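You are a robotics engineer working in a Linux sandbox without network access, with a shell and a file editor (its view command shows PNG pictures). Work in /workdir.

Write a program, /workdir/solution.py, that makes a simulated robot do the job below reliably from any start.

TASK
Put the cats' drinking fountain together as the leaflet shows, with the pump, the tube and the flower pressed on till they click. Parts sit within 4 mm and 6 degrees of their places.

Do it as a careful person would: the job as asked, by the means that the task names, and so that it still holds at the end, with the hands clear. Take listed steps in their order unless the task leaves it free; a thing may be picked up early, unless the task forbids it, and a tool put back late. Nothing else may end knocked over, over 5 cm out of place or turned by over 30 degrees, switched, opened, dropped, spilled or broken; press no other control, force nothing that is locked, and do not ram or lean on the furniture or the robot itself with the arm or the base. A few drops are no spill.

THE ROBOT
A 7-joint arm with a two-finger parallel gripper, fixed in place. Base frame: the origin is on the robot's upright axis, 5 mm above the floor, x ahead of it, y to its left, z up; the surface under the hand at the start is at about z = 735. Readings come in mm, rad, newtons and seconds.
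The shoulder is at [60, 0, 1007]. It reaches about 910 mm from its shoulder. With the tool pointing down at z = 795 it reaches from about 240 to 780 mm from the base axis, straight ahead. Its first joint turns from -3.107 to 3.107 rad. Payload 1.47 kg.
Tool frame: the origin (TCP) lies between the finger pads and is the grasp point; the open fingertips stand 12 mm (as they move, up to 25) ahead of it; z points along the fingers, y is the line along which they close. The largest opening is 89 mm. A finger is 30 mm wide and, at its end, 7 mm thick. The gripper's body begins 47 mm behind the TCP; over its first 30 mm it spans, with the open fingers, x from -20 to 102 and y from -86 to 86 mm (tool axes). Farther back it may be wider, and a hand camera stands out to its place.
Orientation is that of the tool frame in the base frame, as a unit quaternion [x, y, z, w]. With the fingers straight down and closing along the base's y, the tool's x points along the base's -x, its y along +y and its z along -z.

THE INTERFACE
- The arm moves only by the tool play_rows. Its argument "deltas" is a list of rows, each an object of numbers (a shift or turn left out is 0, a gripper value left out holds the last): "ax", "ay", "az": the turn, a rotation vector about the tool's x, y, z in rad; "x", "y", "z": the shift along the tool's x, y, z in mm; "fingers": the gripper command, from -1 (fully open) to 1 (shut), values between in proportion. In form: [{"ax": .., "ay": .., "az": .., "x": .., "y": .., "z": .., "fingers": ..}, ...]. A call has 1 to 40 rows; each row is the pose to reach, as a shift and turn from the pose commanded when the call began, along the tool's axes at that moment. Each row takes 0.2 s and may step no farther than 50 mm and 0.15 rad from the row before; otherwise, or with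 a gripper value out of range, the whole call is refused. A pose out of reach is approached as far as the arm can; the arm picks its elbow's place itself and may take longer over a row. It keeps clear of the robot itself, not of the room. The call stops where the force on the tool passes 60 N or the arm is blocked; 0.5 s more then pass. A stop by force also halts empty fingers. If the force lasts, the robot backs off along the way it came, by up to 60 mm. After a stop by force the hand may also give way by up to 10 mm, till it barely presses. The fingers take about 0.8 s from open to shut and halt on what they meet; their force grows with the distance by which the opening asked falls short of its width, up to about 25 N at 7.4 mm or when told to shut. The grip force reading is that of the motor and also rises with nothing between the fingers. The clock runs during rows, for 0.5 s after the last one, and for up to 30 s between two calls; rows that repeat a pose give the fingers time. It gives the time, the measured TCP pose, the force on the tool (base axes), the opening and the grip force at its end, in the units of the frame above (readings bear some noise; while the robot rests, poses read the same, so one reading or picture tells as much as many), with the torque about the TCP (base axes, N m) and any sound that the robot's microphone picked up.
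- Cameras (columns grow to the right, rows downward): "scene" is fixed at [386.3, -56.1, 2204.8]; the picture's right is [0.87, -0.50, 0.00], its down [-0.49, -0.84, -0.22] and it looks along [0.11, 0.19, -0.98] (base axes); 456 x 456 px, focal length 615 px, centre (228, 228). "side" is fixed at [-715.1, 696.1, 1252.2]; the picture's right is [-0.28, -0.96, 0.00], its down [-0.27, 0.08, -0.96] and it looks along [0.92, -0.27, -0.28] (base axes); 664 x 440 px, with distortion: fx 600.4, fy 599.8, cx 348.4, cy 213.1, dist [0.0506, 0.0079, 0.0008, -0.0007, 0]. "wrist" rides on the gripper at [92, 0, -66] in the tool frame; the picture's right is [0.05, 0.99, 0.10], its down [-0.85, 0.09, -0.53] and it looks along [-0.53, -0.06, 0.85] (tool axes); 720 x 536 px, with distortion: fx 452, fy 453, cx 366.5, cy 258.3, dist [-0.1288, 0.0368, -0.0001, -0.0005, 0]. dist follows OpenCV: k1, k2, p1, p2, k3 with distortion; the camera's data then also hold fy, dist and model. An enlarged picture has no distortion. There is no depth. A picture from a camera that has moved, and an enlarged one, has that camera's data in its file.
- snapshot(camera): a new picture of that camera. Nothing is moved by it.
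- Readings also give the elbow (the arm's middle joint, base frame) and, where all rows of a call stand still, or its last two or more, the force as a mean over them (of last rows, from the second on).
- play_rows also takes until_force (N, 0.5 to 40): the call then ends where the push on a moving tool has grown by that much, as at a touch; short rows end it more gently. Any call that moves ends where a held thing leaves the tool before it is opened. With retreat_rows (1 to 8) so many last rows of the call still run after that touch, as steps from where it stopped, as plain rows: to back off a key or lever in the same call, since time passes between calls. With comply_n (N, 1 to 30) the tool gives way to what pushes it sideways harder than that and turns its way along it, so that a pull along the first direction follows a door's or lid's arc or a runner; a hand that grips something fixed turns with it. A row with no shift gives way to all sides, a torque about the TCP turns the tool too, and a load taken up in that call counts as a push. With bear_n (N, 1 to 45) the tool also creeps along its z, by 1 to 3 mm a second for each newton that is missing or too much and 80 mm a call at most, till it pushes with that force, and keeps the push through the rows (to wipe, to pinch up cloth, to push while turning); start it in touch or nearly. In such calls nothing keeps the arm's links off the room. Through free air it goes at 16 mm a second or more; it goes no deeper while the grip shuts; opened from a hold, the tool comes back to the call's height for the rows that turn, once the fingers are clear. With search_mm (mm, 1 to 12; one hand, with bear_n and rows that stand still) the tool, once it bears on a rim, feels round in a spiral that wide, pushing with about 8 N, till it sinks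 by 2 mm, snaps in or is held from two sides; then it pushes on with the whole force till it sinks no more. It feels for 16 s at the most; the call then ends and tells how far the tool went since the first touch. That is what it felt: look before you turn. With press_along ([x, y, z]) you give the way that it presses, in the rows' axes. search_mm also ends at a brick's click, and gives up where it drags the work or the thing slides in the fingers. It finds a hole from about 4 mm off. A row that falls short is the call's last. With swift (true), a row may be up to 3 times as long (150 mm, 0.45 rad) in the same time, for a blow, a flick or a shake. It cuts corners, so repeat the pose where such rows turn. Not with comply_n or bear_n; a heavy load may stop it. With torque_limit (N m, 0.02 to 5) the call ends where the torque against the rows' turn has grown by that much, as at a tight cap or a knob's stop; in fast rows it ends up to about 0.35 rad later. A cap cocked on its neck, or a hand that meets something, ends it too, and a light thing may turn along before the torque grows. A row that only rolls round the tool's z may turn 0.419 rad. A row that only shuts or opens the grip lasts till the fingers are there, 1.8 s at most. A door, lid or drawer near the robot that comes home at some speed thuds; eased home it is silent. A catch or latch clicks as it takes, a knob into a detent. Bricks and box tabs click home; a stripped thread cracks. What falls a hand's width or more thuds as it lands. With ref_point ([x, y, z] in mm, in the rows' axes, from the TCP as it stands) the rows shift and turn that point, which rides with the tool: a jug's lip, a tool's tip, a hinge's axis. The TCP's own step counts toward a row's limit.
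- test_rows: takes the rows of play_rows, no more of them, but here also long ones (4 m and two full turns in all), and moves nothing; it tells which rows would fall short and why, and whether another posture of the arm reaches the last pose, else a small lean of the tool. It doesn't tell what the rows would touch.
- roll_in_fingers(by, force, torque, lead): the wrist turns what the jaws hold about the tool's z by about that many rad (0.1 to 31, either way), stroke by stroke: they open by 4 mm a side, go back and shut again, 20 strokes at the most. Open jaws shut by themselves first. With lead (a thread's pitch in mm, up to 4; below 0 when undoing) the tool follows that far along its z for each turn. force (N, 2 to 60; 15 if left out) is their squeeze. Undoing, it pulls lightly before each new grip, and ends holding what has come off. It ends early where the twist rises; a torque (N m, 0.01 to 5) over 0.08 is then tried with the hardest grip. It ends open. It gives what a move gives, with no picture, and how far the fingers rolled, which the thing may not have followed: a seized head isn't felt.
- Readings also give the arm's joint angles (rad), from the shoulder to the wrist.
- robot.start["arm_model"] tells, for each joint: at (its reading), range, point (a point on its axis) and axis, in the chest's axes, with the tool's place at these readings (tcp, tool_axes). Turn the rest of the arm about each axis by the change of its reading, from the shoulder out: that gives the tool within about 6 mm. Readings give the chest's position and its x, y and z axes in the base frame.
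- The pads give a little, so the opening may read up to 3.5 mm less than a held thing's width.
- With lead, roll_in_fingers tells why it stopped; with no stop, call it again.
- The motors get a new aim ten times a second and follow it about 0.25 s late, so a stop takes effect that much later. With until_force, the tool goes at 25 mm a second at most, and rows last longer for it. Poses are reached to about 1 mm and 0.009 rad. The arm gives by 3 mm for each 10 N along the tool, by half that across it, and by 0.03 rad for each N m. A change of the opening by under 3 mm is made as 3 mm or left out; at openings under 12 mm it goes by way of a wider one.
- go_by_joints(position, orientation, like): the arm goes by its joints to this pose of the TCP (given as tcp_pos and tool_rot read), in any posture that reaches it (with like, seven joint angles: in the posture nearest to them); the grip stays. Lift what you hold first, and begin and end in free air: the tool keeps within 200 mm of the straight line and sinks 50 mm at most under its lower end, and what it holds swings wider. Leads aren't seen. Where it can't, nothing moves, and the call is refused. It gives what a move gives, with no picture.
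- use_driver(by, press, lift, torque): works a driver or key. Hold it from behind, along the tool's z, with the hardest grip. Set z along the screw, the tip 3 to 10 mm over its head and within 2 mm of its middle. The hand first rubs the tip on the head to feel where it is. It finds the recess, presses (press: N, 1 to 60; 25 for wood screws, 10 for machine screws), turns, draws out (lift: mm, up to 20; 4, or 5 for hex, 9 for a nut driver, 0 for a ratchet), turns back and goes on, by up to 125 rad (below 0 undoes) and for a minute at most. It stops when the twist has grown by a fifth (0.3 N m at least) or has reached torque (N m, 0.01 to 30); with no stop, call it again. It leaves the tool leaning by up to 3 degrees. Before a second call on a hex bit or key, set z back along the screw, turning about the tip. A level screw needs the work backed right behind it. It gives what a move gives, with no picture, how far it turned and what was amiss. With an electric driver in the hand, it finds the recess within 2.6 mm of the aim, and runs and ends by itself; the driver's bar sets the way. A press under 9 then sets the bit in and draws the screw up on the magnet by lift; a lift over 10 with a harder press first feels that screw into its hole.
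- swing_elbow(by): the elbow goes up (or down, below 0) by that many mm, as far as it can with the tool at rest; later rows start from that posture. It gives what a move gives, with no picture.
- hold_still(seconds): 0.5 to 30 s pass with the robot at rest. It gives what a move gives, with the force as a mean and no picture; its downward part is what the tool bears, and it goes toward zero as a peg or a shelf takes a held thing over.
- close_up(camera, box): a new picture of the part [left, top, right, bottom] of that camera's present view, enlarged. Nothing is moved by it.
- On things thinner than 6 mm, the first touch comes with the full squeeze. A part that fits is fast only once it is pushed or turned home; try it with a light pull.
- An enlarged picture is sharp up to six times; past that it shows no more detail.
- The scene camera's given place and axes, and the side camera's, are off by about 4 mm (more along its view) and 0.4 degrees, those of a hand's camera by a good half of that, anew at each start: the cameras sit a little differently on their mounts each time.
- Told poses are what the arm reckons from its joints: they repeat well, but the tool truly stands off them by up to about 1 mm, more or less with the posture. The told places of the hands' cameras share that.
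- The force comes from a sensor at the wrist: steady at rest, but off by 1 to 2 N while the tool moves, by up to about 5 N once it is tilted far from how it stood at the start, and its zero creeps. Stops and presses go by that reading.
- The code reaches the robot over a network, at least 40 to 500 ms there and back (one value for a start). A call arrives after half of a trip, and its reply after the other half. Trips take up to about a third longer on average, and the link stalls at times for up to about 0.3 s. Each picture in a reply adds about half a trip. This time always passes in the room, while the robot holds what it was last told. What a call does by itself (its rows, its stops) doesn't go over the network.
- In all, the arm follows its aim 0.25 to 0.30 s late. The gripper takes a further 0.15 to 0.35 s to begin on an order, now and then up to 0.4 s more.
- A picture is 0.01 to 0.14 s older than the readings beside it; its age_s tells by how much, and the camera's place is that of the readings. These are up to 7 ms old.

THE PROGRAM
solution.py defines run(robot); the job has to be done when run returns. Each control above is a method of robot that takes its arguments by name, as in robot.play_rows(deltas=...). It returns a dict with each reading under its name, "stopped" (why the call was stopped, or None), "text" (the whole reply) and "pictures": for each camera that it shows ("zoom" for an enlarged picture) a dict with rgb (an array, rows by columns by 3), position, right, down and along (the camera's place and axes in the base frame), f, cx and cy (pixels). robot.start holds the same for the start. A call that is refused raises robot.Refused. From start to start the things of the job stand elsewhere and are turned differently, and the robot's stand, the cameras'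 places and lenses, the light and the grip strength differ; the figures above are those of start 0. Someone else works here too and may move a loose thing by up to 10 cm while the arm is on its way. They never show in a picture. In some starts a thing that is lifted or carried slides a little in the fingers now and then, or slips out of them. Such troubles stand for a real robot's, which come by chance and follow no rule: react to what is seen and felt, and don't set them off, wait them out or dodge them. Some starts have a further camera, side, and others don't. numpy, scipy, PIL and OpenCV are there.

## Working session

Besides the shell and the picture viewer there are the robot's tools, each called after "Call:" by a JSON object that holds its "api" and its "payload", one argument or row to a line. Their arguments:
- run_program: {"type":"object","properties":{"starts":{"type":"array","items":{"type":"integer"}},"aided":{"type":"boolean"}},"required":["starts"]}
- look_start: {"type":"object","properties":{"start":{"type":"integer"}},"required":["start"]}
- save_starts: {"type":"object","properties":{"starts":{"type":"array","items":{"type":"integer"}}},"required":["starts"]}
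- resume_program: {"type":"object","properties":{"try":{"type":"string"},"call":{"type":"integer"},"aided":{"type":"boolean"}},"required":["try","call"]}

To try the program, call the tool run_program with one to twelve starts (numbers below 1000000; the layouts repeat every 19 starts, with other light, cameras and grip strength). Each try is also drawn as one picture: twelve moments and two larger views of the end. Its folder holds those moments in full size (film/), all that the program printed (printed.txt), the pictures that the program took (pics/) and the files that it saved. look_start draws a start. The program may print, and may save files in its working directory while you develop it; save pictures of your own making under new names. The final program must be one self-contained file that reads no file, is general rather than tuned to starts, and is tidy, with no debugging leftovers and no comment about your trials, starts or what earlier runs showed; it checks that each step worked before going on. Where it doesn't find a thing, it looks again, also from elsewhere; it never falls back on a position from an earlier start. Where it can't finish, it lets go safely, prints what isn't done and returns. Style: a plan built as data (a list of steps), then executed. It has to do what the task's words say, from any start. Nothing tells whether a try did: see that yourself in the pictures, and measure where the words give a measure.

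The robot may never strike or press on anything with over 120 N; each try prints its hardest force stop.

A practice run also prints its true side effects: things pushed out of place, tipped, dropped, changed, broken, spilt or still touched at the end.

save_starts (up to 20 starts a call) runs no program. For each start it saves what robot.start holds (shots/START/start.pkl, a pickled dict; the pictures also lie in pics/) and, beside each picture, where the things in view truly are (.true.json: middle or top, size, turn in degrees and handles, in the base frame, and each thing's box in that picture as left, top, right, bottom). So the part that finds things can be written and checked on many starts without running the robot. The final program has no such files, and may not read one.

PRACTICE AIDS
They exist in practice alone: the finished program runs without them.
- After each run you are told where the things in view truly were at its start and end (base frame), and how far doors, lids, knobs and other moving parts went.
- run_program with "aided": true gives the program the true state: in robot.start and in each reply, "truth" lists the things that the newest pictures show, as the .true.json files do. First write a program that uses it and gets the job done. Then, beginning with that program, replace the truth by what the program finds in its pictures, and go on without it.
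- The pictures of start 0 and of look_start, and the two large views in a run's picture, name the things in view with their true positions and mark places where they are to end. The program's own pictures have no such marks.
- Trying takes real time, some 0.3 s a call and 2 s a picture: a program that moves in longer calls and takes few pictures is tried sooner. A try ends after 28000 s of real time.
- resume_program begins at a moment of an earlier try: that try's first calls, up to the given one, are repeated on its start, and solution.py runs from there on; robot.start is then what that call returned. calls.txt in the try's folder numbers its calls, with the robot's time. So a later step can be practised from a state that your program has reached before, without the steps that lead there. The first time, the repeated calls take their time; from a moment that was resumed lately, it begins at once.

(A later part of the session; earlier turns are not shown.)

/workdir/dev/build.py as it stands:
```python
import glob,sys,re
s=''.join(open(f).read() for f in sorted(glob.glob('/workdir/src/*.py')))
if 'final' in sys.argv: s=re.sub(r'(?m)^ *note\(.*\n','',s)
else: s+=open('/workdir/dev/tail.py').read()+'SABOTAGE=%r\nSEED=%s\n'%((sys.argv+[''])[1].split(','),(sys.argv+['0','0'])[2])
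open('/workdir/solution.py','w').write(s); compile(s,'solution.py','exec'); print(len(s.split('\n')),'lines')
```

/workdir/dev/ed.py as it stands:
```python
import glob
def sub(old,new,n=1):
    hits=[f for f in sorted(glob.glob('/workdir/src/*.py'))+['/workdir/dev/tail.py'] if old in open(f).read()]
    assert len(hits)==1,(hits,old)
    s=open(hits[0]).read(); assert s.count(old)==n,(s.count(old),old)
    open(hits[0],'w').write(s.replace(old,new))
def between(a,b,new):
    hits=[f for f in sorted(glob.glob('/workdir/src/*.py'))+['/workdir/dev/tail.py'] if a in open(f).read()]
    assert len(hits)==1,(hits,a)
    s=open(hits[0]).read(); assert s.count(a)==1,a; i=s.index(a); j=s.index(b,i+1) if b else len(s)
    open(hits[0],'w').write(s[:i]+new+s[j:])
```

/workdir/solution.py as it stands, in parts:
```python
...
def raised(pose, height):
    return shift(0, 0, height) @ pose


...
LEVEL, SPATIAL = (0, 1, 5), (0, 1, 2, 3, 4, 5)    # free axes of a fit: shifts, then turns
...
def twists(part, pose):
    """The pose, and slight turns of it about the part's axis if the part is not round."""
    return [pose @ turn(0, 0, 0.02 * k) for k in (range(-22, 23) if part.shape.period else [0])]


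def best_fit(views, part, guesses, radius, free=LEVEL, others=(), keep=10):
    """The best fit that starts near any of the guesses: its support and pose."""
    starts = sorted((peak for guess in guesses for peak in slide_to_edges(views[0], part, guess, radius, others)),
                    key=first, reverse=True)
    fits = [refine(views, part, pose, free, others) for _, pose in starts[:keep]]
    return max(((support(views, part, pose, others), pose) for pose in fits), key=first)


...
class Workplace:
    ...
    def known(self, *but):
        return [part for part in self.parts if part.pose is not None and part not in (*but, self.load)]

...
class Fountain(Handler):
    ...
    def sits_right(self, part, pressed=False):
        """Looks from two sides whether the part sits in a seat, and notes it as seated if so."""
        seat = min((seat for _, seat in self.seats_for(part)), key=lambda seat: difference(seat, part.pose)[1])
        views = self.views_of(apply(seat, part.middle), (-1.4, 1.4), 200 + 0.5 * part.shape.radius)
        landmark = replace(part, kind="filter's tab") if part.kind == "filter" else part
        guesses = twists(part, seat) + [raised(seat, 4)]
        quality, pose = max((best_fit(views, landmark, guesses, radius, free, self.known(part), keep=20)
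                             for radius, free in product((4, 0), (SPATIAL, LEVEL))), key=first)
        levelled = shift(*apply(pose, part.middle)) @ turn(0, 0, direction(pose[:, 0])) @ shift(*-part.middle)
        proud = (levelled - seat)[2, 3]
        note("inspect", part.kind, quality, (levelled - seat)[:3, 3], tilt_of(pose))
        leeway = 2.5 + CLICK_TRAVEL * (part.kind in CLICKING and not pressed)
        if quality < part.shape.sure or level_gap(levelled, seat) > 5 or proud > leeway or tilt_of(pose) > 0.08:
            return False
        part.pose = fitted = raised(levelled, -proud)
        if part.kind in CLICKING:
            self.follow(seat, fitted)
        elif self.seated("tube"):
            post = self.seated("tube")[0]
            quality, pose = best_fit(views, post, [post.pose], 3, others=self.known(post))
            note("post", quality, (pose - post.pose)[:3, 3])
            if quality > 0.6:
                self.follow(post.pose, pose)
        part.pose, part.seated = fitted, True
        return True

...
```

View /workdir/pics/a.png

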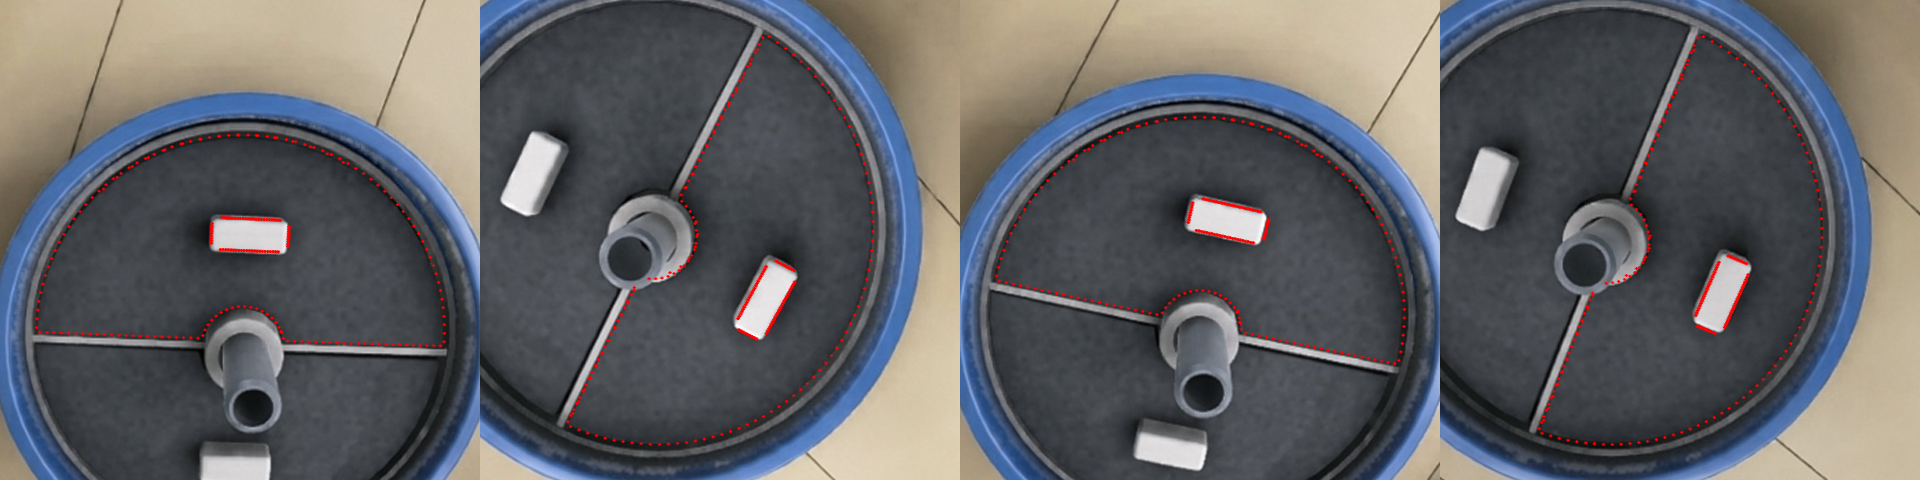

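```bash
cd /workdir/dev && python3 - <<'E'
from ed import *
between('''        guesses = twists(part, seat) + [raised(seat, 4)]''','        levelled = ','''        searches = [*product([twists(part, seat)], (4, 0), (SPATIAL, LEVEL)), ([raised(seat, 4)], 4, SPATIAL)]
        quality, pose = max((best_fit(views, landmark, guesses, radius, free, self.known(part), keep=20)
                             for guesses, radius, free in searches), key=first)
''')
sub('leeway = 2.5 + CLICK','leeway = 3 + CLICK')
E
cd ..; python3 dev/build.py final; awk 'length>120' solution.py; python3 dev/unused.py; grep -n "note(\|open(\|pickle\|truth\|import \|print(" solution.py; grep -n -i "start [0-9]\|trial\|earlier run" solution.py; sed -n '/^# -* the job/,$p' solution.py | sed -n 1,160p
```

```text
1752 lines
undefined set()
8:from contextlib import suppress
9:from dataclasses import dataclass, field, replace
10:from functools import cached_property, lru_cache
11:from itertools import product
12:from operator import itemgetter
13:from typing import Callable
15:import cv2
16:import numpy as np
17:from scipy.spatial import ConvexHull
18:from scipy.spatial.transform import Rotation
1739:            print("trouble:", trouble)
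1749:            print("not done:", "; ".join(left.goal for left in PLAN[index:]))
1751:        print("done:", step.goal)
# ---------------------------------------------------------------------------- the job


@dataclass
class Seat:
    height: float       # over the table
    guided: float       # how far above the seat a part may be let go
    guide: str = None   # the part that shows where the seat is, past the held one
    push: float = 5.0   # the force, in N, with which a part is lowered


SEATS = {"pump": Seat(8, 4, "bowl"), "sponge": Seat(14, 26, "pump", push=10), "tube": Seat(38, 8, "bowl"),
         "basket": Seat(46, 12), "filter": Seat(50.6, 2.5, "basket"), "dish": Seat(72.5, 3.5),
         "flower": Seat(111, 7, "tube")}
CLICKING = ("pump", "tube", "flower")
CLICK_TRAVEL, HARDEST_PRESS = 2.0, 52.0
BOWL_FLOOR = 8.0
BASKET_YAW = 0.62   # of its divider to the arm, at which the hand gets at both halves past the tube
FEELING_ROUND = np.vstack([np.zeros((1, 3)), 1.3 * heading(around(6)), 2.6 * heading(around(6) + 0.5)])


class Fountain(Handler):
    """The steps of the job."""

    def __init__(self, robot):
        super().__init__(robot)
        self.clicks_explained = 0

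    def seated(self, kind):
        return [part for part in self.parts if part.kind == kind and part.seated]

    def is_over_bowl(self, part):
        return part.pose is not None and np.linalg.norm((part.place - self.bowl.place) * FLAT) < self.bowl.extent

    def follow(self, before, now):
        """Notes that the bowl, with all that is in it, has shifted as from one pose to the other."""
        moved = shift(*(now - before)[:3, 3] * FLAT)
        for part in list(filter(self.is_over_bowl, self.known())):
            part.pose = moved @ part.pose

    def measure_bowl(self):
        """Finds the table's height by touch, then the parts' size and the cameras' errors."""
        bowl = self.bowl
        self.survey(bowl, self.setbacks % (SCENE_SURVEYS + 1))
        if bowl.pose is None or fit_size(self.view_of(bowl.place, distance=270, lean=0.5), bowl, 35) < 0.25:
            raise Trouble("the bowl was not found")
        floor = BOWL_FLOOR * UP + 52 * heading(azimuth(bowl.place) + np.array([1.8, -1.8]))
        self.table += self.touch_down(apply(bowl.pose, bowl.scale * floor), 25)
        bowl.pose = touched = shift(*self.on_table(bowl.place))
        views = [self.view_of(bowl.place, side, 250, lean) for side, lean in ((2.0, 0), (0, 0), (-2.0, 0), (0, 0.5))]
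        fit_size(views[-1], bowl, 8)
        if level_gap(bowl.pose, touched) > 7 or not self.calibrate_on(bowl, views):
            raise Trouble("the views of the bowl do not agree")
        bowl.seated = True
        scene = self.scene_view()
        self.scene_error = (bowl.pose - best_fit([scene], bowl, [bowl.pose], 35, keep=1)[1])[:3, 3]
        scene.pose = shift(*self.scene_error) @ scene.told
        self.spot(scene, self.centre, self.parts[1:])
        feet = np.vstack([apply(part.pose, part.hull)[:, :2] for part in self.known()])
        self.worktop = cv2.convexHull(np.float32(feet))

    def find_fountain(self):
        """Checks where the bowl stands and, if it was moved, follows with all that is in it."""
        top = (self.seated("dish") or [self.bowl])[0]
        rims = [top] + [replace(dish, pose=shift(*top.pose[:3, 3] + SEATS["dish"].height * dish.scale * UP))
                        for dish in self.known(top) if dish.kind == "dish" and self.is_over_bowl(dish)]
        for side in (0, 1.5, -1.5):
            view = self.view_of(top.place, side, 360, lean=0.25)
            for rim in rims:
                guesses = [shift(*cell) @ rim.pose for cell in grid_of(105)[::14, ::14].reshape(-1, 3)]
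                quality, pose = best_fit([view], rim, guesses, 19)
                if quality > 0.45:
                    self.follow(rim.pose, pose)
                    return

    def seats_for(self, part):
        """The poses in which the part may be seated, each with a cost."""
        lift = SEATS[part.kind].height * part.scale * UP
        if part.kind == "filter":
            basket = self.seated("basket")[0].pose
            halves = [shift(*self.on_table(basket[:3, 3]) + lift) @ turn(0, 0, direction(basket[:, 0]) + yaw)
                      for yaw in around(2)]
            return [(0, half) for half in halves
                    if all(half[:3, 1] @ other.pose[:3, 1] < 0 for other in self.seated("filter"))]
        place = self.on_table(self.bowl.place) + lift
        yaws = around(24) + BASKET_YAW
        costs = 5 * np.abs(np.abs(np.sin(yaws)) - np.sin(BASKET_YAW)) * (part.kind == "basket")
        return [(cost, shift(*place) @ turn(0, 0, azimuth(place) + yaw)) for cost, yaw in zip(costs, yaws)]

    def put_in(self, kind):
        """Takes a part of the kind and lowers it into its seat."""
        part = next(part for part in self.parts if part.kind == kind and not part.seated)
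        if self.is_over_bowl(part) and self.sits_right(part):
            return
        for _ in range(5):
            self.locate(part)
            if self.is_over_bowl(part) and self.sits_right(part):
                return
            _, grip = self.choose_grip(part, part.pose, self.seats_for(part))
            if grip:
                break
            self.rearrange(part, self.seats_for(part))
        else:
            raise Trouble(f"the {kind} does not lie so that it can be put in")
        self.take(part, grip)
        self.lower_into(part, self.line_up(part))
        self.let_go()
        if not self.sits_right(part):
            raise Trouble(f"the {kind} does not sit right")

    def line_up(self, part):
        """Checks where the seat is, brings the held part over it and checks that too; gives the seat."""
        for guide in self.seated(SEATS[part.kind].guide):
            seat = self.choose_goal(self.seats_for(part))
            camera_side = direction((seat @ inverse(self.held))[:, 0]) - azimuth(guide.place)
            view = self.view_of(guide.place, camera_side, 190)
            self.watch_load(view)
            others = self.known(guide) + [part]
            quality, pose = best_fit([view], guide, twists(guide, guide.pose), 3, others=others, keep=20)
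            if quality < 0.45:
                raise Trouble("the bowl is not where it was")
            self.follow(guide.pose, pose)
            guide.pose = pose
        self.travel(self.aloft(self.choose_goal(self.seats_for(part)) @ inverse(self.held)))
        self.watch_load(self.view())
        seat = self.choose_goal(self.seats_for(part))
        self.travel(self.aloft(seat @ inverse(self.held)))
        return seat

    def lower_into(self, part, seat):
        """Lowers the held part, feeling round for the seat if it lands on an edge."""
        tool = seat @ inverse(self.held)
        for offset in FEELING_ROUND:
            goal = shift(*offset) @ tool
            self.arm.move(raised(goal, (self.arm.aim - goal)[2, 3]))
            self.arm.feel(raised(goal, -4), SEATS[part.kind].push)
            if (self.arm.pose - tool)[2, 3] < SEATS[part.kind].guided * part.scale:
                return
            self.arm.move(raised(self.arm.aim, 3))
        raise Trouble(f"the {part.kind} did not sink into its seat")

    def sits_right(self, part, pressed=False):
        """Looks from two sides whether the part sits in a seat, and notes it as seated if so."""
        seat = min((seat for _, seat in self.seats_for(part)), key=lambda seat: difference(seat, part.pose)[1])
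        views = self.views_of(apply(seat, part.middle), (-1.4, 1.4), 200 + 0.5 * part.shape.radius)
        landmark = replace(part, kind="filter's tab") if part.kind == "filter" else part
        searches = [*product([twists(part, seat)], (4, 0), (SPATIAL, LEVEL)), ([raised(seat, 4)], 4, SPATIAL)]
        quality, pose = max((best_fit(views, landmark, guesses, radius, free, self.known(part), keep=20)
                             for guesses, radius, free in searches), key=first)
        levelled = shift(*apply(pose, part.middle)) @ turn(0, 0, direction(pose[:, 0])) @ shift(*-part.middle)
        proud = (levelled - seat)[2, 3]
        leeway = 3 + CLICK_TRAVEL * (part.kind in CLICKING and not pressed)
        if quality < part.shape.sure or level_gap(levelled, seat) > 5 or proud > leeway or tilt_of(pose) > 0.08:
            return False
        part.pose = fitted = raised(levelled, -proud)
        if part.kind in CLICKING:
            self.follow(seat, fitted)
        elif self.seated("tube"):
            post = self.seated("tube")[0]
            quality, pose = best_fit(views, post, [post.pose], 3, others=self.known(post))
```

```bash
cd /workdir && wc -l solution.py && md5sum solution.py && python3 -c "import ast;ast.parse(open('solution.py').read())" && tail -60 solution.py
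```

```text
1751 solution.py
233ca4371bd12afbf2f1ad74e5ffc21b  solution.py
            self.recover(trouble)
        with suppress(Trouble):
            if self.load:
                self.arm.feel(raised(self.arm.aim, self.table - self.arm.aim[2, 3]), step=5)
                self.let_go()
            self.park()


@dataclass
class Step:
    goal: str
    action: Callable
    arguments: tuple = ()


PLAN = [
    Step("find the parts and measure the bowl", Fountain.measure_bowl),
    Step("set the pump in the bowl", Fountain.put_in, ("pump",)),
    Step("press the pump till it clicks", Fountain.press_home, ("pump",)),
    Step("slip the sponge over the pump", Fountain.put_in, ("sponge",)),
    Step("set the tube on the pump", Fountain.put_in, ("tube",)),
    Step("press the tube till it clicks", Fountain.press_home, ("tube",)),
    Step("lower the basket over the tube", Fountain.put_in, ("basket",)),
    Step("lay the first filter in the basket", Fountain.put_in, ("filter",)),
    Step("lay the second filter in the basket", Fountain.put_in, ("filter",)),
    Step("lower the dish over the tube", Fountain.put_in, ("dish",)),
    Step("set the flower on the tube", Fountain.put_in, ("flower",)),
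    Step("press the flower till it clicks", Fountain.press_home, ("flower",)),
    Step("take the hand away", Fountain.park),
]
ATTEMPTS = 8


def carry_out(step, fountain):
    """Tries the step till it works; gives the last trouble if it never does."""
    trouble = None
    for attempt in range(ATTEMPTS):
        fountain.setbacks = attempt
        try:
            if trouble:
                fountain.recover(trouble)
            if fountain.arm.is_twisted:
                fountain.park()
            step.action(fountain, *step.arguments)
            return None
        except Trouble as error:
            trouble = error
            print("trouble:", trouble)
    return trouble


def run(robot):
    fountain = Fountain(robot)
    for index, step in enumerate(PLAN):
        trouble = carry_out(step, fountain)
        if trouble:
            fountain.give_up(trouble)
            print("not done:", "; ".join(left.goal for left in PLAN[index:]))
            return
        print("done:", step.goal)
```

Call:
{"api": "run_program", "payload": {
  "starts": [106,107,108,109,110,111,112,113,114,115,116,117]
}}

```text
start 106: the program ran to its end; ended at 730 s after 325 calls; force stops 0; side effects: none; picture: runs/057_start106/film.png
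truly, at the start (base frame, mm): fountain bowl middle [279.0, 584.0, 772.0], turned -4.0 degrees; sponge sleeve middle [116.0, 457.0, 744.0], turned -173.0 degrees; filter basket middle [553.0, 644.0, 746.0], turned 6.0 degrees; charcoal filter middle [-23.0, 451.0, 745.0], turned 171.0 degrees; charcoal filter middle [564.0, 413.0, 745.0], turned -1.0 degrees; drinking dish middle [-143.0, 652.0, 748.0], turned 90.0 degrees; fountain pump middle [107.0, 621.0, 754.0], turned 39.0 degrees; riser tube middle [146.0, 701.0, 743.0], turned -108.0 degrees; flower spout middle [415.0, 395.0, 745.0], turned -176.0 degrees
truly, at the end (base frame, mm): fountain bowl middle [279.0, 583.0, 772.0], turned -5.0 degrees; sponge sleeve middle [280.0, 583.0, 759.0], turned 162.0 degrees; filter basket middle [279.0, 584.0, 794.0], turned 105.0 degrees; charcoal filter middle [236.0, 574.0, 797.0], turned 105.0 degrees; charcoal filter middle [323.0, 594.0, 797.0], turned -76.0 degrees; drinking dish middle [279.0, 584.0, 823.0], turned 90.0 degrees; fountain pump middle [279.0, 583.0, 763.0], turned 24.0 degrees; riser tube middle [279.0, 583.0, 816.0], turned -22.0 degrees; flower spout middle [279.0, 583.0, 862.0], turned 180.0 degrees
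done: find the parts and measure the bowl
done: set the pump in the bowl
done: press the pump till it clicks
done: slip the sponge over the pump
done: set the tube on the pump
done: press the tube till it clicks
done: lower the basket over the tube
done: lay the first filter in the basket
done: lay the second filter in the basket
done: lower the dish over the tube
done: set the flower on the tube
done: press the flower till it clicks
done: take the hand away

start 107: the program ran to its end; ended at 644 s after 311 calls; force stops 0; side effects: none; picture: runs/057_start107/film.png
truly, at the start (base frame, mm): fountain bowl middle [607.0, 156.0, 769.0], turned -53.0 degrees; sponge sleeve middle [448.0, 142.0, 742.0], turned 59.0 degrees; filter basket middle [345.0, 494.0, 744.0], turned 28.0 degrees; charcoal filter middle [297.0, 292.0, 743.0], turned 119.0 degrees; charcoal filter middle [705.0, -142.0, 743.0], turned -58.0 degrees; drinking dish middle [818.0, 19.0, 746.0], turned 16.0 degrees; fountain pump middle [384.0, 183.0, 752.0], turned -119.0 degrees; riser tube middle [427.0, 266.0, 741.0], turned 109.0 degrees; flower spout middle [542.0, -3.0, 744.0], turned -61.0 degrees
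truly, at the end (base frame, mm): fountain bowl middle [609.0, 158.0, 769.0], turned -53.0 degrees; sponge sleeve middle [609.0, 158.0, 756.0], turned -25.0 degrees; filter basket middle [609.0, 158.0, 791.0], turned 51.0 degrees; charcoal filter middle [577.0, 185.0, 794.0], turned 51.0 degrees; charcoal filter middle [643.0, 131.0, 794.0], turned -129.0 degrees; drinking dish middle [608.0, 158.0, 819.0], turned 21.0 degrees; fountain pump middle [609.0, 158.0, 760.0], turned -112.0 degrees; riser tube middle [609.0, 158.0, 811.0], turned -69.0 degrees; flower spout middle [609.0, 158.0, 856.0], turned -7.0 degrees
done: find the parts and measure the bowl
done: set the pump in the bowl
done: press the pump till it clicks
done: slip the sponge over the pump
done: set the tube on the pump
done: press the tube till it clicks
done: lower the basket over the tube
done: lay the first filter in the basket
done: lay the second filter in the basket
done: lower the dish over the tube
done: set the flower on the tube
done: press the flower till it clicks
done: take the hand away

start 108: the program ran to its end; ended at 2887 s after 947 calls; force stops 0; side effects: none; picture: runs/057_start108/film.png
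truly, at the start (base frame, mm): fountain bowl middle [577.0, 232.0, 773.0], turned -20.0 degrees; sponge sleeve middle [441.0, 165.0, 746.0], turned -68.0 degrees; filter basket middle [439.0, 621.0, 748.0], turned 1.0 degrees; charcoal filter middle [310.0, 365.0, 747.0], turned -49.0 degrees; charcoal filter middle [755.0, -64.0, 747.0], turned -57.0 degrees; drinking dish middle [870.0, 44.0, 750.0], turned 39.0 degrees; fountain pump middle [618.0, 38.0, 756.0], turned -52.0 degrees; riser tube middle [753.0, 203.0, 745.0], turned 69.0 degrees; flower spout middle [497.0, 462.0, 747.0], turned 104.0 degrees
truly, at the end (base frame, mm): fountain bowl middle [569.0, 327.0, 773.0], turned 14.0 degrees; sponge sleeve middle [568.0, 327.0, 760.0], turned 71.0 degrees; filter basket middle [439.0, 621.0, 748.0], turned 1.0 degrees; charcoal filter middle [310.0, 365.0, 747.0], turned -49.0 degrees; charcoal filter middle [755.0, -64.0, 747.0], turned -57.0 degrees; drinking dish middle [870.0, 44.0, 750.0], turned 39.0 degrees; fountain pump middle [569.0, 327.0, 764.0], turned -19.0 degrees; riser tube middle [620.0, 329.0, 753.0], turned -177.0 degrees; flower spout middle [497.0, 462.0, 747.0], turned 104.0 degrees
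done: find the parts and measure the bowl
done: set the pump in the bowl
done: press the pump till it clicks
done: slip the sponge over the pump
trouble: the part slipped out of the fingers
trouble: the tube does not lie so that it can be put in
trouble: the tube does not lie so that it can be put in
trouble: the tube does not lie so that it can be put in
trouble: the tube does not lie so that it can be put in
trouble: the tube does not lie so that it can be put in
trouble: the tube does not lie so that it can be put in
trouble: the tube does not lie so that it can be put in
not done: set the tube on the pump; press the tube till it clicks; lower the basket over the tube; lay the first filter in the basket; lay the second filter in the basket; lower the dish over the tube; set the flower on the tube; press the flower till it clicks; take the hand away

start 109: the program ran to its end; ended at 621 s after 327 calls; force stops 0; side effects: none; picture: runs/057_start109/film.png
truly, at the start (base frame, mm): fountain bowl middle [462.0, 491.0, 785.0], turned 43.0 degrees; sponge sleeve middle [355.0, 339.0, 758.0], turned -116.0 degrees; filter basket middle [672.0, 285.0, 760.0], turned -64.0 degrees; charcoal filter middle [80.0, 666.0, 759.0], turned 138.0 degrees; charcoal filter middle [545.0, 179.0, 759.0], turned -23.0 degrees; drinking dish middle [352.0, 690.0, 762.0], turned 106.0 degrees; fountain pump middle [198.0, 469.0, 768.0], turned -126.0 degrees; riser tube middle [246.0, 390.0, 756.0], turned 104.0 degrees; flower spout middle [300.0, 435.0, 759.0], turned 64.0 degrees
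truly, at the end (base frame, mm): fountain bowl middle [463.0, 491.0, 785.0], turned 43.0 degrees; sponge sleeve middle [464.0, 492.0, 772.0], turned -105.0 degrees; filter basket middle [464.0, 491.0, 806.0], turned -94.0 degrees; charcoal filter middle [422.0, 494.0, 809.0], turned 86.0 degrees; charcoal filter middle [508.0, 489.0, 809.0], turned -94.0 degrees; drinking dish middle [464.0, 491.0, 835.0], turned 101.0 degrees; fountain pump middle [463.0, 491.0, 776.0], turned -130.0 degrees; riser tube middle [463.0, 491.0, 827.0], turned -49.0 degrees; flower spout middle [463.0, 491.0, 872.0], turned 12.0 degrees
done: find the parts and measure the bowl
done: set the pump in the bowl
done: press the pump till it clicks
done: slip the sponge over the pump
done: set the tube on the pump
done: press the tube till it clicks
done: lower the basket over the tube
done: lay the first filter in the basket
done: lay the second filter in the basket
done: lower the dish over the tube
done: set the flower on the tube
done: press the flower till it clicks
done: take the hand away

start 110: the program ran to its end; ended at 787 s after 343 calls; force stops 0; side effects: none; picture: runs/057_start110/film.png
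truly, at the start (base frame, mm): fountain bowl middle [362.0, 567.0, 788.0], turned -41.0 degrees; sponge sleeve middle [144.0, 503.0, 761.0], turned -54.0 degrees; filter basket middle [610.0, 283.0, 763.0], turned -69.0 degrees; charcoal filter middle [4.0, 735.0, 762.0], turned -121.0 degrees; charcoal filter middle [496.0, 148.0, 762.0], turned 160.0 degrees; drinking dish middle [235.0, 816.0, 765.0], turned -37.0 degrees; fountain pump middle [320.0, 362.0, 771.0], turned 30.0 degrees; riser tube middle [282.0, 671.0, 759.0], turned -150.0 degrees; flower spout middle [114.0, 604.0, 762.0], turned -67.0 degrees
truly, at the end (base frame, mm): fountain bowl middle [363.0, 567.0, 788.0], turned -40.0 degrees; sponge sleeve middle [363.0, 567.0, 775.0], turned -53.0 degrees; filter basket middle [362.0, 567.0, 810.0], turned -82.0 degrees; charcoal filter middle [319.0, 561.0, 813.0], turned 98.0 degrees; charcoal filter middle [406.0, 572.0, 813.0], turned -81.0 degrees; drinking dish middle [363.0, 567.0, 839.0], turned -14.0 degrees; fountain pump middle [363.0, 567.0, 779.0], turned 38.0 degrees; riser tube middle [363.0, 567.0, 831.0], turned -5.0 degrees; flower spout middle [363.0, 567.0, 877.0], turned -67.0 degrees
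done: find the parts and measure the bowl
done: set the pump in the bowl
done: press the pump till it clicks
done: slip the sponge over the pump
done: set the tube on the pump
done: press the tube till it clicks
done: lower the basket over the tube
done: lay the first filter in the basket
done: lay the second filter in the basket
done: lower the dish over the tube
done: set the flower on the tube
done: press the flower till it clicks
done: take the hand away

start 111: the program ran to its end; ended at 666 s after 348 calls; force stops 0; side effects: none; picture: runs/057_start111/film.png
truly, at the start (base frame, mm): fountain bowl middle [413.0, 504.0, 772.0], turned -57.0 degrees; sponge sleeve middle [358.0, 288.0, 746.0], turned 38.0 degrees; filter basket middle [631.0, 325.0, 748.0], turned 58.0 degrees; charcoal filter middle [90.0, 627.0, 747.0], turned -15.0 degrees; charcoal filter middle [531.0, 174.0, 747.0], turned -92.0 degrees; drinking dish middle [159.0, 809.0, 750.0], turned 42.0 degrees; fountain pump middle [294.0, 606.0, 755.0], turned -38.0 degrees; riser tube middle [325.0, 645.0, 775.0], turned 25.0 degrees; flower spout middle [260.0, 386.0, 747.0], turned -35.0 degrees
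truly, at the end (base frame, mm): fountain bowl middle [413.0, 504.0, 772.0], turned -57.0 degrees; sponge sleeve middle [413.0, 505.0, 759.0], turned 40.0 degrees; filter basket middle [413.0, 505.0, 792.0], turned 89.0 degrees; charcoal filter middle [372.0, 507.0, 795.0], turned 89.0 degrees; charcoal filter middle [455.0, 505.0, 795.0], turned -90.0 degrees; drinking dish middle [413.0, 505.0, 819.0], turned 60.0 degrees; fountain pump middle [413.0, 504.0, 763.0], turned -38.0 degrees; riser tube middle [413.0, 504.0, 812.0], turned 12.0 degrees; flower spout middle [413.0, 504.0, 854.0], turned -45.0 degrees
done: find the parts and measure the bowl
done: set the pump in the bowl
done: press the pump till it clicks
trouble: the part slipped out of the fingers
done: slip the sponge over the pump
done: set the tube on the pump
done: press the tube till it clicks
done: lower the basket over the tube
done: lay the first filter in the basket
done: lay the second filter in the basket
done: lower the dish over the tube
done: set the flower on the tube
done: press the flower till it clicks
done: take the hand away

start 112: the program ran to its end; ended at 666 s after 336 calls; force stops 0; side effects: none; picture: runs/057_start112/film.png
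truly, at the start (base frame, mm): fountain bowl middle [407.0, 457.0, 779.0], turned -74.0 degrees; sponge sleeve middle [474.0, 245.0, 753.0], turned 30.0 degrees; filter basket middle [714.0, 298.0, 755.0], turned 135.0 degrees; charcoal filter middle [104.0, 588.0, 754.0], turned 95.0 degrees; charcoal filter middle [537.0, 101.0, 754.0], turned -64.0 degrees; drinking dish middle [216.0, 740.0, 757.0], turned 11.0 degrees; fountain pump middle [293.0, 589.0, 763.0], turned -70.0 degrees; riser tube middle [340.0, 655.0, 752.0], turned 0.0 degrees; flower spout middle [249.0, 328.0, 755.0], turned -83.0 degrees
truly, at the end (base frame, mm): fountain bowl middle [407.0, 458.0, 779.0], turned -74.0 degrees; sponge sleeve middle [407.0, 458.0, 766.0], turned 29.0 degrees; filter basket middle [408.0, 458.0, 798.0], turned -91.0 degrees; charcoal filter middle [368.0, 458.0, 801.0], turned 89.0 degrees; charcoal filter middle [448.0, 457.0, 801.0], turned -90.0 degrees; drinking dish middle [407.0, 457.0, 825.0], turned 9.0 degrees; fountain pump middle [407.0, 458.0, 770.0], turned -72.0 degrees; riser tube middle [407.0, 458.0, 818.0], turned 122.0 degrees; flower spout middle [407.0, 458.0, 859.0], turned -77.0 degrees
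done: find the parts and measure the bowl
done: set the pump in the bowl
done: press the pump till it clicks
done: slip the sponge over the pump
done: set the tube on the pump
done: press the tube till it clicks
done: lower the basket over the tube
done: lay the first filter in the basket
done: lay the second filter in the basket
done: lower the dish over the tube
done: set the flower on the tube
done: press the flower till it clicks
done: take the hand away

start 113: the program ran to its end; ended at 737 s after 369 calls; force stops 0; side effects: none; picture: runs/057_start113/film.png
truly, at the start (base frame, mm): fountain bowl middle [693.0, 38.0, 778.0], turned -178.0 degrees; sponge sleeve middle [470.0, 11.0, 753.0], turned 15.0 degrees; filter basket middle [878.0, -153.0, 755.0], turned -31.0 degrees; charcoal filter middle [344.0, 289.0, 754.0], turned -14.0 degrees; charcoal filter middle [695.0, -232.0, 754.0], turned -37.0 degrees; drinking dish middle [528.0, 349.0, 757.0], turned 13.0 degrees; fountain pump middle [501.0, 157.0, 763.0], turned 49.0 degrees; riser tube middle [365.0, 98.0, 752.0], turned 157.0 degrees; flower spout middle [565.0, -109.0, 755.0], turned -95.0 degrees
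truly, at the end (base frame, mm): fountain bowl middle [755.0, 30.0, 778.0], turned -178.0 degrees; sponge sleeve middle [755.0, 30.0, 766.0], turned 0.0 degrees; filter basket middle [755.0, 30.0, 798.0], turned 38.0 degrees; charcoal filter middle [730.0, 61.0, 801.0], turned 39.0 degrees; charcoal filter middle [779.0, -1.0, 801.0], turned -142.0 degrees; drinking dish middle [755.0, 30.0, 824.0], turned 7.0 degrees; fountain pump middle [755.0, 30.0, 770.0], turned 42.0 degrees; riser tube middle [755.0, 30.0, 817.0], turned -120.0 degrees; flower spout middle [755.0, 30.0, 858.0], turned -142.0 degrees
trouble: the fingertips did not touch where they should
done: find the parts and measure the bowl
done: set the pump in the bowl
done: press the pump till it clicks
done: slip the sponge over the pump
done: set the tube on the pump
done: press the tube till it clicks
done: lower the basket over the tube
done: lay the first filter in the basket
done: lay the second filter in the basket
done: lower the dish over the tube
done: set the flower on the tube
done: press the flower till it clicks
done: take the hand away

start 114: the program ran to its end; ended at 690 s after 327 calls; force stops 0; side effects: none; picture: runs/057_start114/film.png
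truly, at the start (base frame, mm): fountain bowl middle [624.0, 315.0, 774.0], turned -70.0 degrees; sponge sleeve middle [376.0, 278.0, 747.0], turned -102.0 degrees; filter basket middle [859.0, 157.0, 749.0], turned 51.0 degrees; charcoal filter middle [278.0, 358.0, 748.0], turned 140.0 degrees; charcoal filter middle [715.0, 26.0, 748.0], turned 122.0 degrees; drinking dish middle [333.0, 564.0, 751.0], turned 24.0 degrees; fountain pump middle [503.0, 499.0, 757.0], turned -42.0 degrees; riser tube middle [554.0, 92.0, 746.0], turned -113.0 degrees; flower spout middle [392.0, 422.0, 748.0], turned 73.0 degrees; leaflet middle [776.0, 534.0, 863.0], turned -35.0 degrees
truly, at the end (base frame, mm): fountain bowl middle [626.0, 316.0, 774.0], turned -70.0 degrees; sponge sleeve middle [626.0, 316.0, 761.0], turned -97.0 degrees; filter basket middle [626.0, 316.0, 795.0], turned -11.0 degrees; charcoal filter middle [634.0, 359.0, 798.0], turned -11.0 degrees; charcoal filter middle [618.0, 274.0, 798.0], turned 169.0 degrees; drinking dish middle [625.0, 315.0, 824.0], turned 12.0 degrees; fountain pump middle [626.0, 316.0, 765.0], turned -38.0 degrees; riser tube middle [626.0, 316.0, 816.0], turned 124.0 degrees; flower spout middle [626.0, 316.0, 861.0], turned 64.0 degrees
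done: find the parts and measure the bowl
done: set the pump in the bowl
done: press the pump till it clicks
trouble: the sponge no longer lies where it did
done: slip the sponge over the pump
done: set the tube on the pump
done: press the tube till it clicks
done: lower the basket over the tube
done: lay the first filter in the basket
done: lay the second filter in the basket
done: lower the dish over the tube
done: set the flower on the tube
done: press the flower till it clicks
done: take the hand away

start 115: the program ran to its end; ended at 871 s after 419 calls; force stops 0; side effects: none; picture: runs/057_start115/film.png
truly, at the start (base frame, mm): fountain bowl middle [546.0, 295.0, 788.0], turned -58.0 degrees; sponge sleeve middle [461.0, 134.0, 759.0], turned 166.0 degrees; filter basket middle [796.0, 78.0, 761.0], turned -45.0 degrees; charcoal filter middle [285.0, 343.0, 760.0], turned 136.0 degrees; charcoal filter middle [659.0, -50.0, 760.0], turned -43.0 degrees; drinking dish middle [366.0, 626.0, 763.0], turned 28.0 degrees; fountain pump middle [564.0, 111.0, 770.0], turned -76.0 degrees; riser tube middle [360.0, 252.0, 758.0], turned 40.0 degrees; flower spout middle [291.0, 496.0, 761.0], turned 46.0 degrees
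truly, at the end (base frame, mm): fountain bowl middle [547.0, 296.0, 788.0], turned -58.0 degrees; sponge sleeve middle [547.0, 296.0, 774.0], turned -140.0 degrees; filter basket middle [547.0, 297.0, 810.0], turned 67.0 degrees; charcoal filter middle [505.0, 315.0, 813.0], turned 67.0 degrees; charcoal filter middle [590.0, 280.0, 813.0], turned -113.0 degrees; drinking dish middle [546.0, 296.0, 840.0], turned 20.0 degrees; fountain pump middle [547.0, 296.0, 778.0], turned -55.0 degrees; riser tube middle [547.0, 296.0, 832.0], turned 120.0 degrees; flower spout middle [547.0, 296.0, 879.0], turned 35.0 degrees
done: find the parts and measure the bowl
done: set the pump in the bowl
done: press the pump till it clicks
trouble: the part slipped out of the fingers
done: slip the sponge over the pump
done: set the tube on the pump
done: press the tube till it clicks
done: lower the basket over the tube
done: lay the first filter in the basket
done: lay the second filter in the basket
done: lower the dish over the tube
trouble: the flower no longer lies where it did
done: set the flower on the tube
done: press the flower till it clicks
done: take the hand away

start 116: the program ran to its end; ended at 682 s after 315 calls; force stops 0; side effects: none; picture: runs/057_start116/film.png
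truly, at the start (base frame, mm): fountain bowl middle [222.0, 624.0, 781.0], turned -5.0 degrees; sponge sleeve middle [426.0, 436.0, 754.0], turned -91.0 degrees; filter basket middle [542.0, 590.0, 756.0], turned 3.0 degrees; charcoal filter middle [-83.0, 463.0, 755.0], turned -30.0 degrees; charcoal filter middle [588.0, 415.0, 755.0], turned -145.0 degrees; drinking dish middle [-118.0, 709.0, 758.0], turned -8.0 degrees; fountain pump middle [87.0, 408.0, 764.0], turned 116.0 degrees; riser tube middle [273.0, 397.0, 753.0], turned 25.0 degrees; flower spout middle [43.0, 598.0, 756.0], turned -22.0 degrees
truly, at the end (base frame, mm): fountain bowl middle [182.0, 560.0, 781.0], turned -5.0 degrees; sponge sleeve middle [182.0, 560.0, 768.0], turned -83.0 degrees; filter basket middle [182.0, 561.0, 801.0], turned 113.0 degrees; charcoal filter middle [220.0, 578.0, 804.0], turned -67.0 degrees; charcoal filter middle [144.0, 545.0, 804.0], turned 113.0 degrees; drinking dish middle [183.0, 561.0, 828.0], turned -15.0 degrees; fountain pump middle [182.0, 560.0, 772.0], turned 110.0 degrees; riser tube middle [182.0, 560.0, 821.0], turned 158.0 degrees; flower spout middle [182.0, 560.0, 864.0], turned -52.0 degrees
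trouble: the views of the bowl do not agree
done: find the parts and measure the bowl
done: set the pump in the bowl
done: press the pump till it clicks
done: slip the sponge over the pump
done: set the tube on the pump
done: press the tube till it clicks
done: lower the basket over the tube
done: lay the first filter in the basket
done: lay the second filter in the basket
done: lower the dish over the tube
done: set the flower on the tube
done: press the flower till it clicks
done: take the hand away

start 117: the program ran to its end; ended at 716 s after 371 calls; force stops 0; side effects: none; picture: runs/057_start117/film.png
truly, at the start (base frame, mm): fountain bowl middle [602.0, 188.0, 768.0], turned -37.0 degrees; sponge sleeve middle [530.0, 50.0, 743.0], turned 16.0 degrees; filter basket middle [443.0, 523.0, 745.0], turned -19.0 degrees; charcoal filter middle [283.0, 394.0, 744.0], turned -51.0 degrees; charcoal filter middle [704.0, -127.0, 744.0], turned -52.0 degrees; drinking dish middle [816.0, 11.0, 747.0], turned 28.0 degrees; fountain pump middle [628.0, -20.0, 753.0], turned 179.0 degrees; riser tube middle [488.0, 309.0, 742.0], turned -62.0 degrees; flower spout middle [625.0, 415.0, 745.0], turned 168.0 degrees
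truly, at the end (base frame, mm): fountain bowl middle [604.0, 190.0, 768.0], turned -37.0 degrees; sponge sleeve middle [604.0, 190.0, 756.0], turned 122.0 degrees; filter basket middle [604.0, 190.0, 788.0], turned 54.0 degrees; charcoal filter middle [636.0, 166.0, 791.0], turned -126.0 degrees; charcoal filter middle [572.0, 215.0, 791.0], turned 52.0 degrees; drinking dish middle [604.0, 190.0, 814.0], turned 38.0 degrees; fountain pump middle [604.0, 190.0, 760.0], turned -172.0 degrees; riser tube middle [604.0, 190.0, 807.0], turned -54.0 degrees; flower spout middle [604.0, 190.0, 849.0], turned 160.0 degrees
done: find the parts and measure the bowl
done: set the pump in the bowl
done: press the pump till it clicks
trouble: the sponge no longer lies where it did
done: slip the sponge over the pump
done: set the tube on the pump
done: press the tube till it clicks
done: lower the basket over the tube
done: lay the first filter in the basket
done: lay the second filter in the basket
done: lower the dish over the tube
done: set the flower on the tube
done: press the flower till it clicks
done: take the hand away
```

View /workdir/runs/057_start108/film.png

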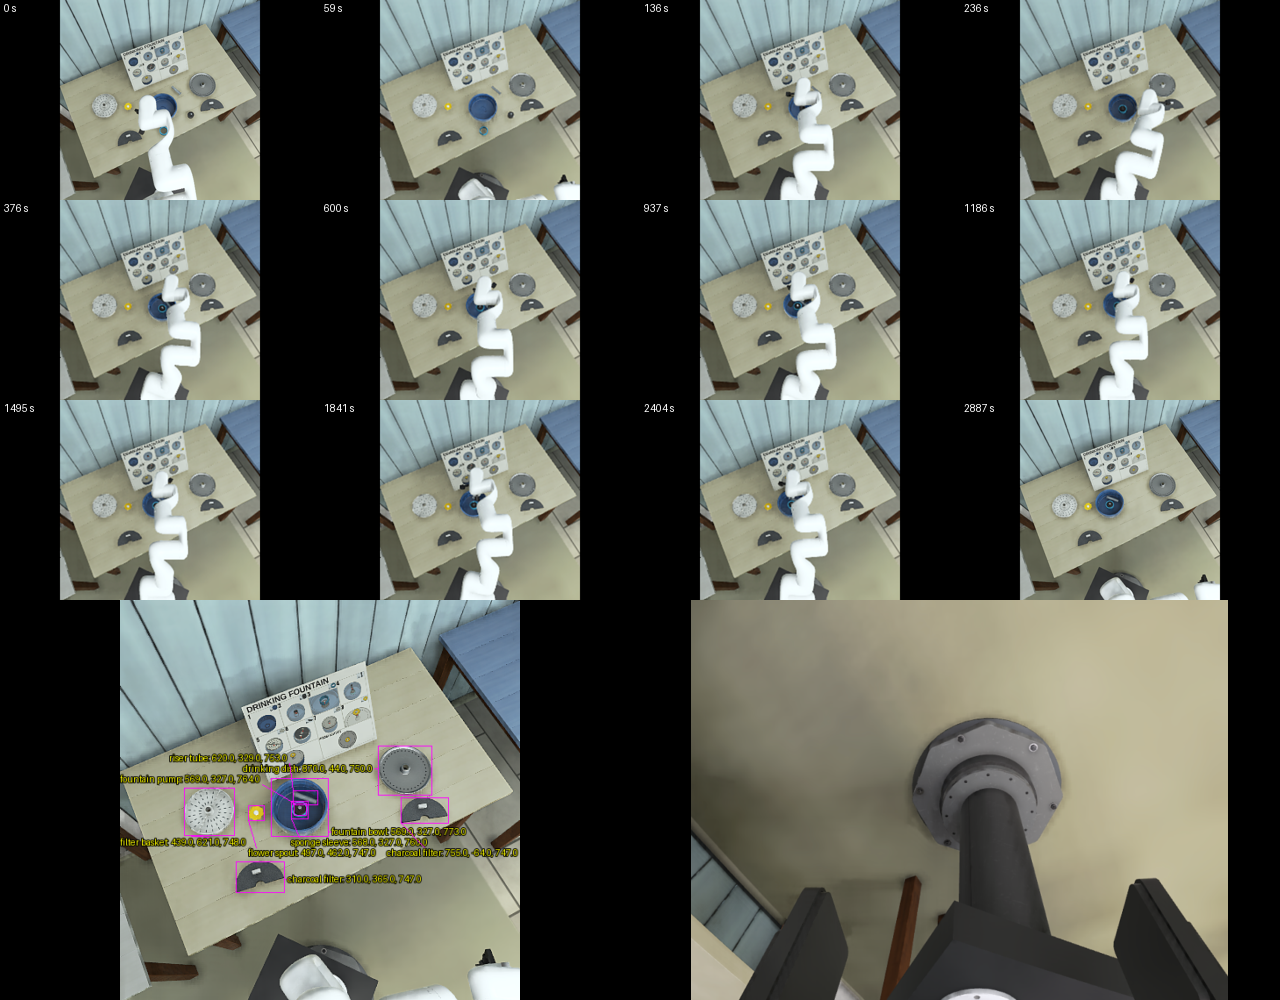

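```bash
cd /workdir && cp solution.py dev/solution_057.py && cp -r src dev/src_057 && wc -l src/*.py && ls runs/057_start108 && ls runs/057_start108/pics | wc -l && sed -n 1,5p runs/057_start108/calls.txt
```

```text
  107 src/10_geometry.py
  194 src/20_shapes.py
   85 src/25_robot.py
  239 src/30_vision.py
   94 src/40_survey.py
   80 src/45_hunt.py
  161 src/50_arm.py
  228 src/60_cell.py
  321 src/70_handling.py
  261 src/80_job.py
 1770 total
calls.txt
film
film.png
pics
printed.txt
solution.py
538
1 7.3 s play_rows
2 7.5 s snapshot
3 19.9 s play_rows
4 20.1 s snapshot
5 23.2 s play_rows
```

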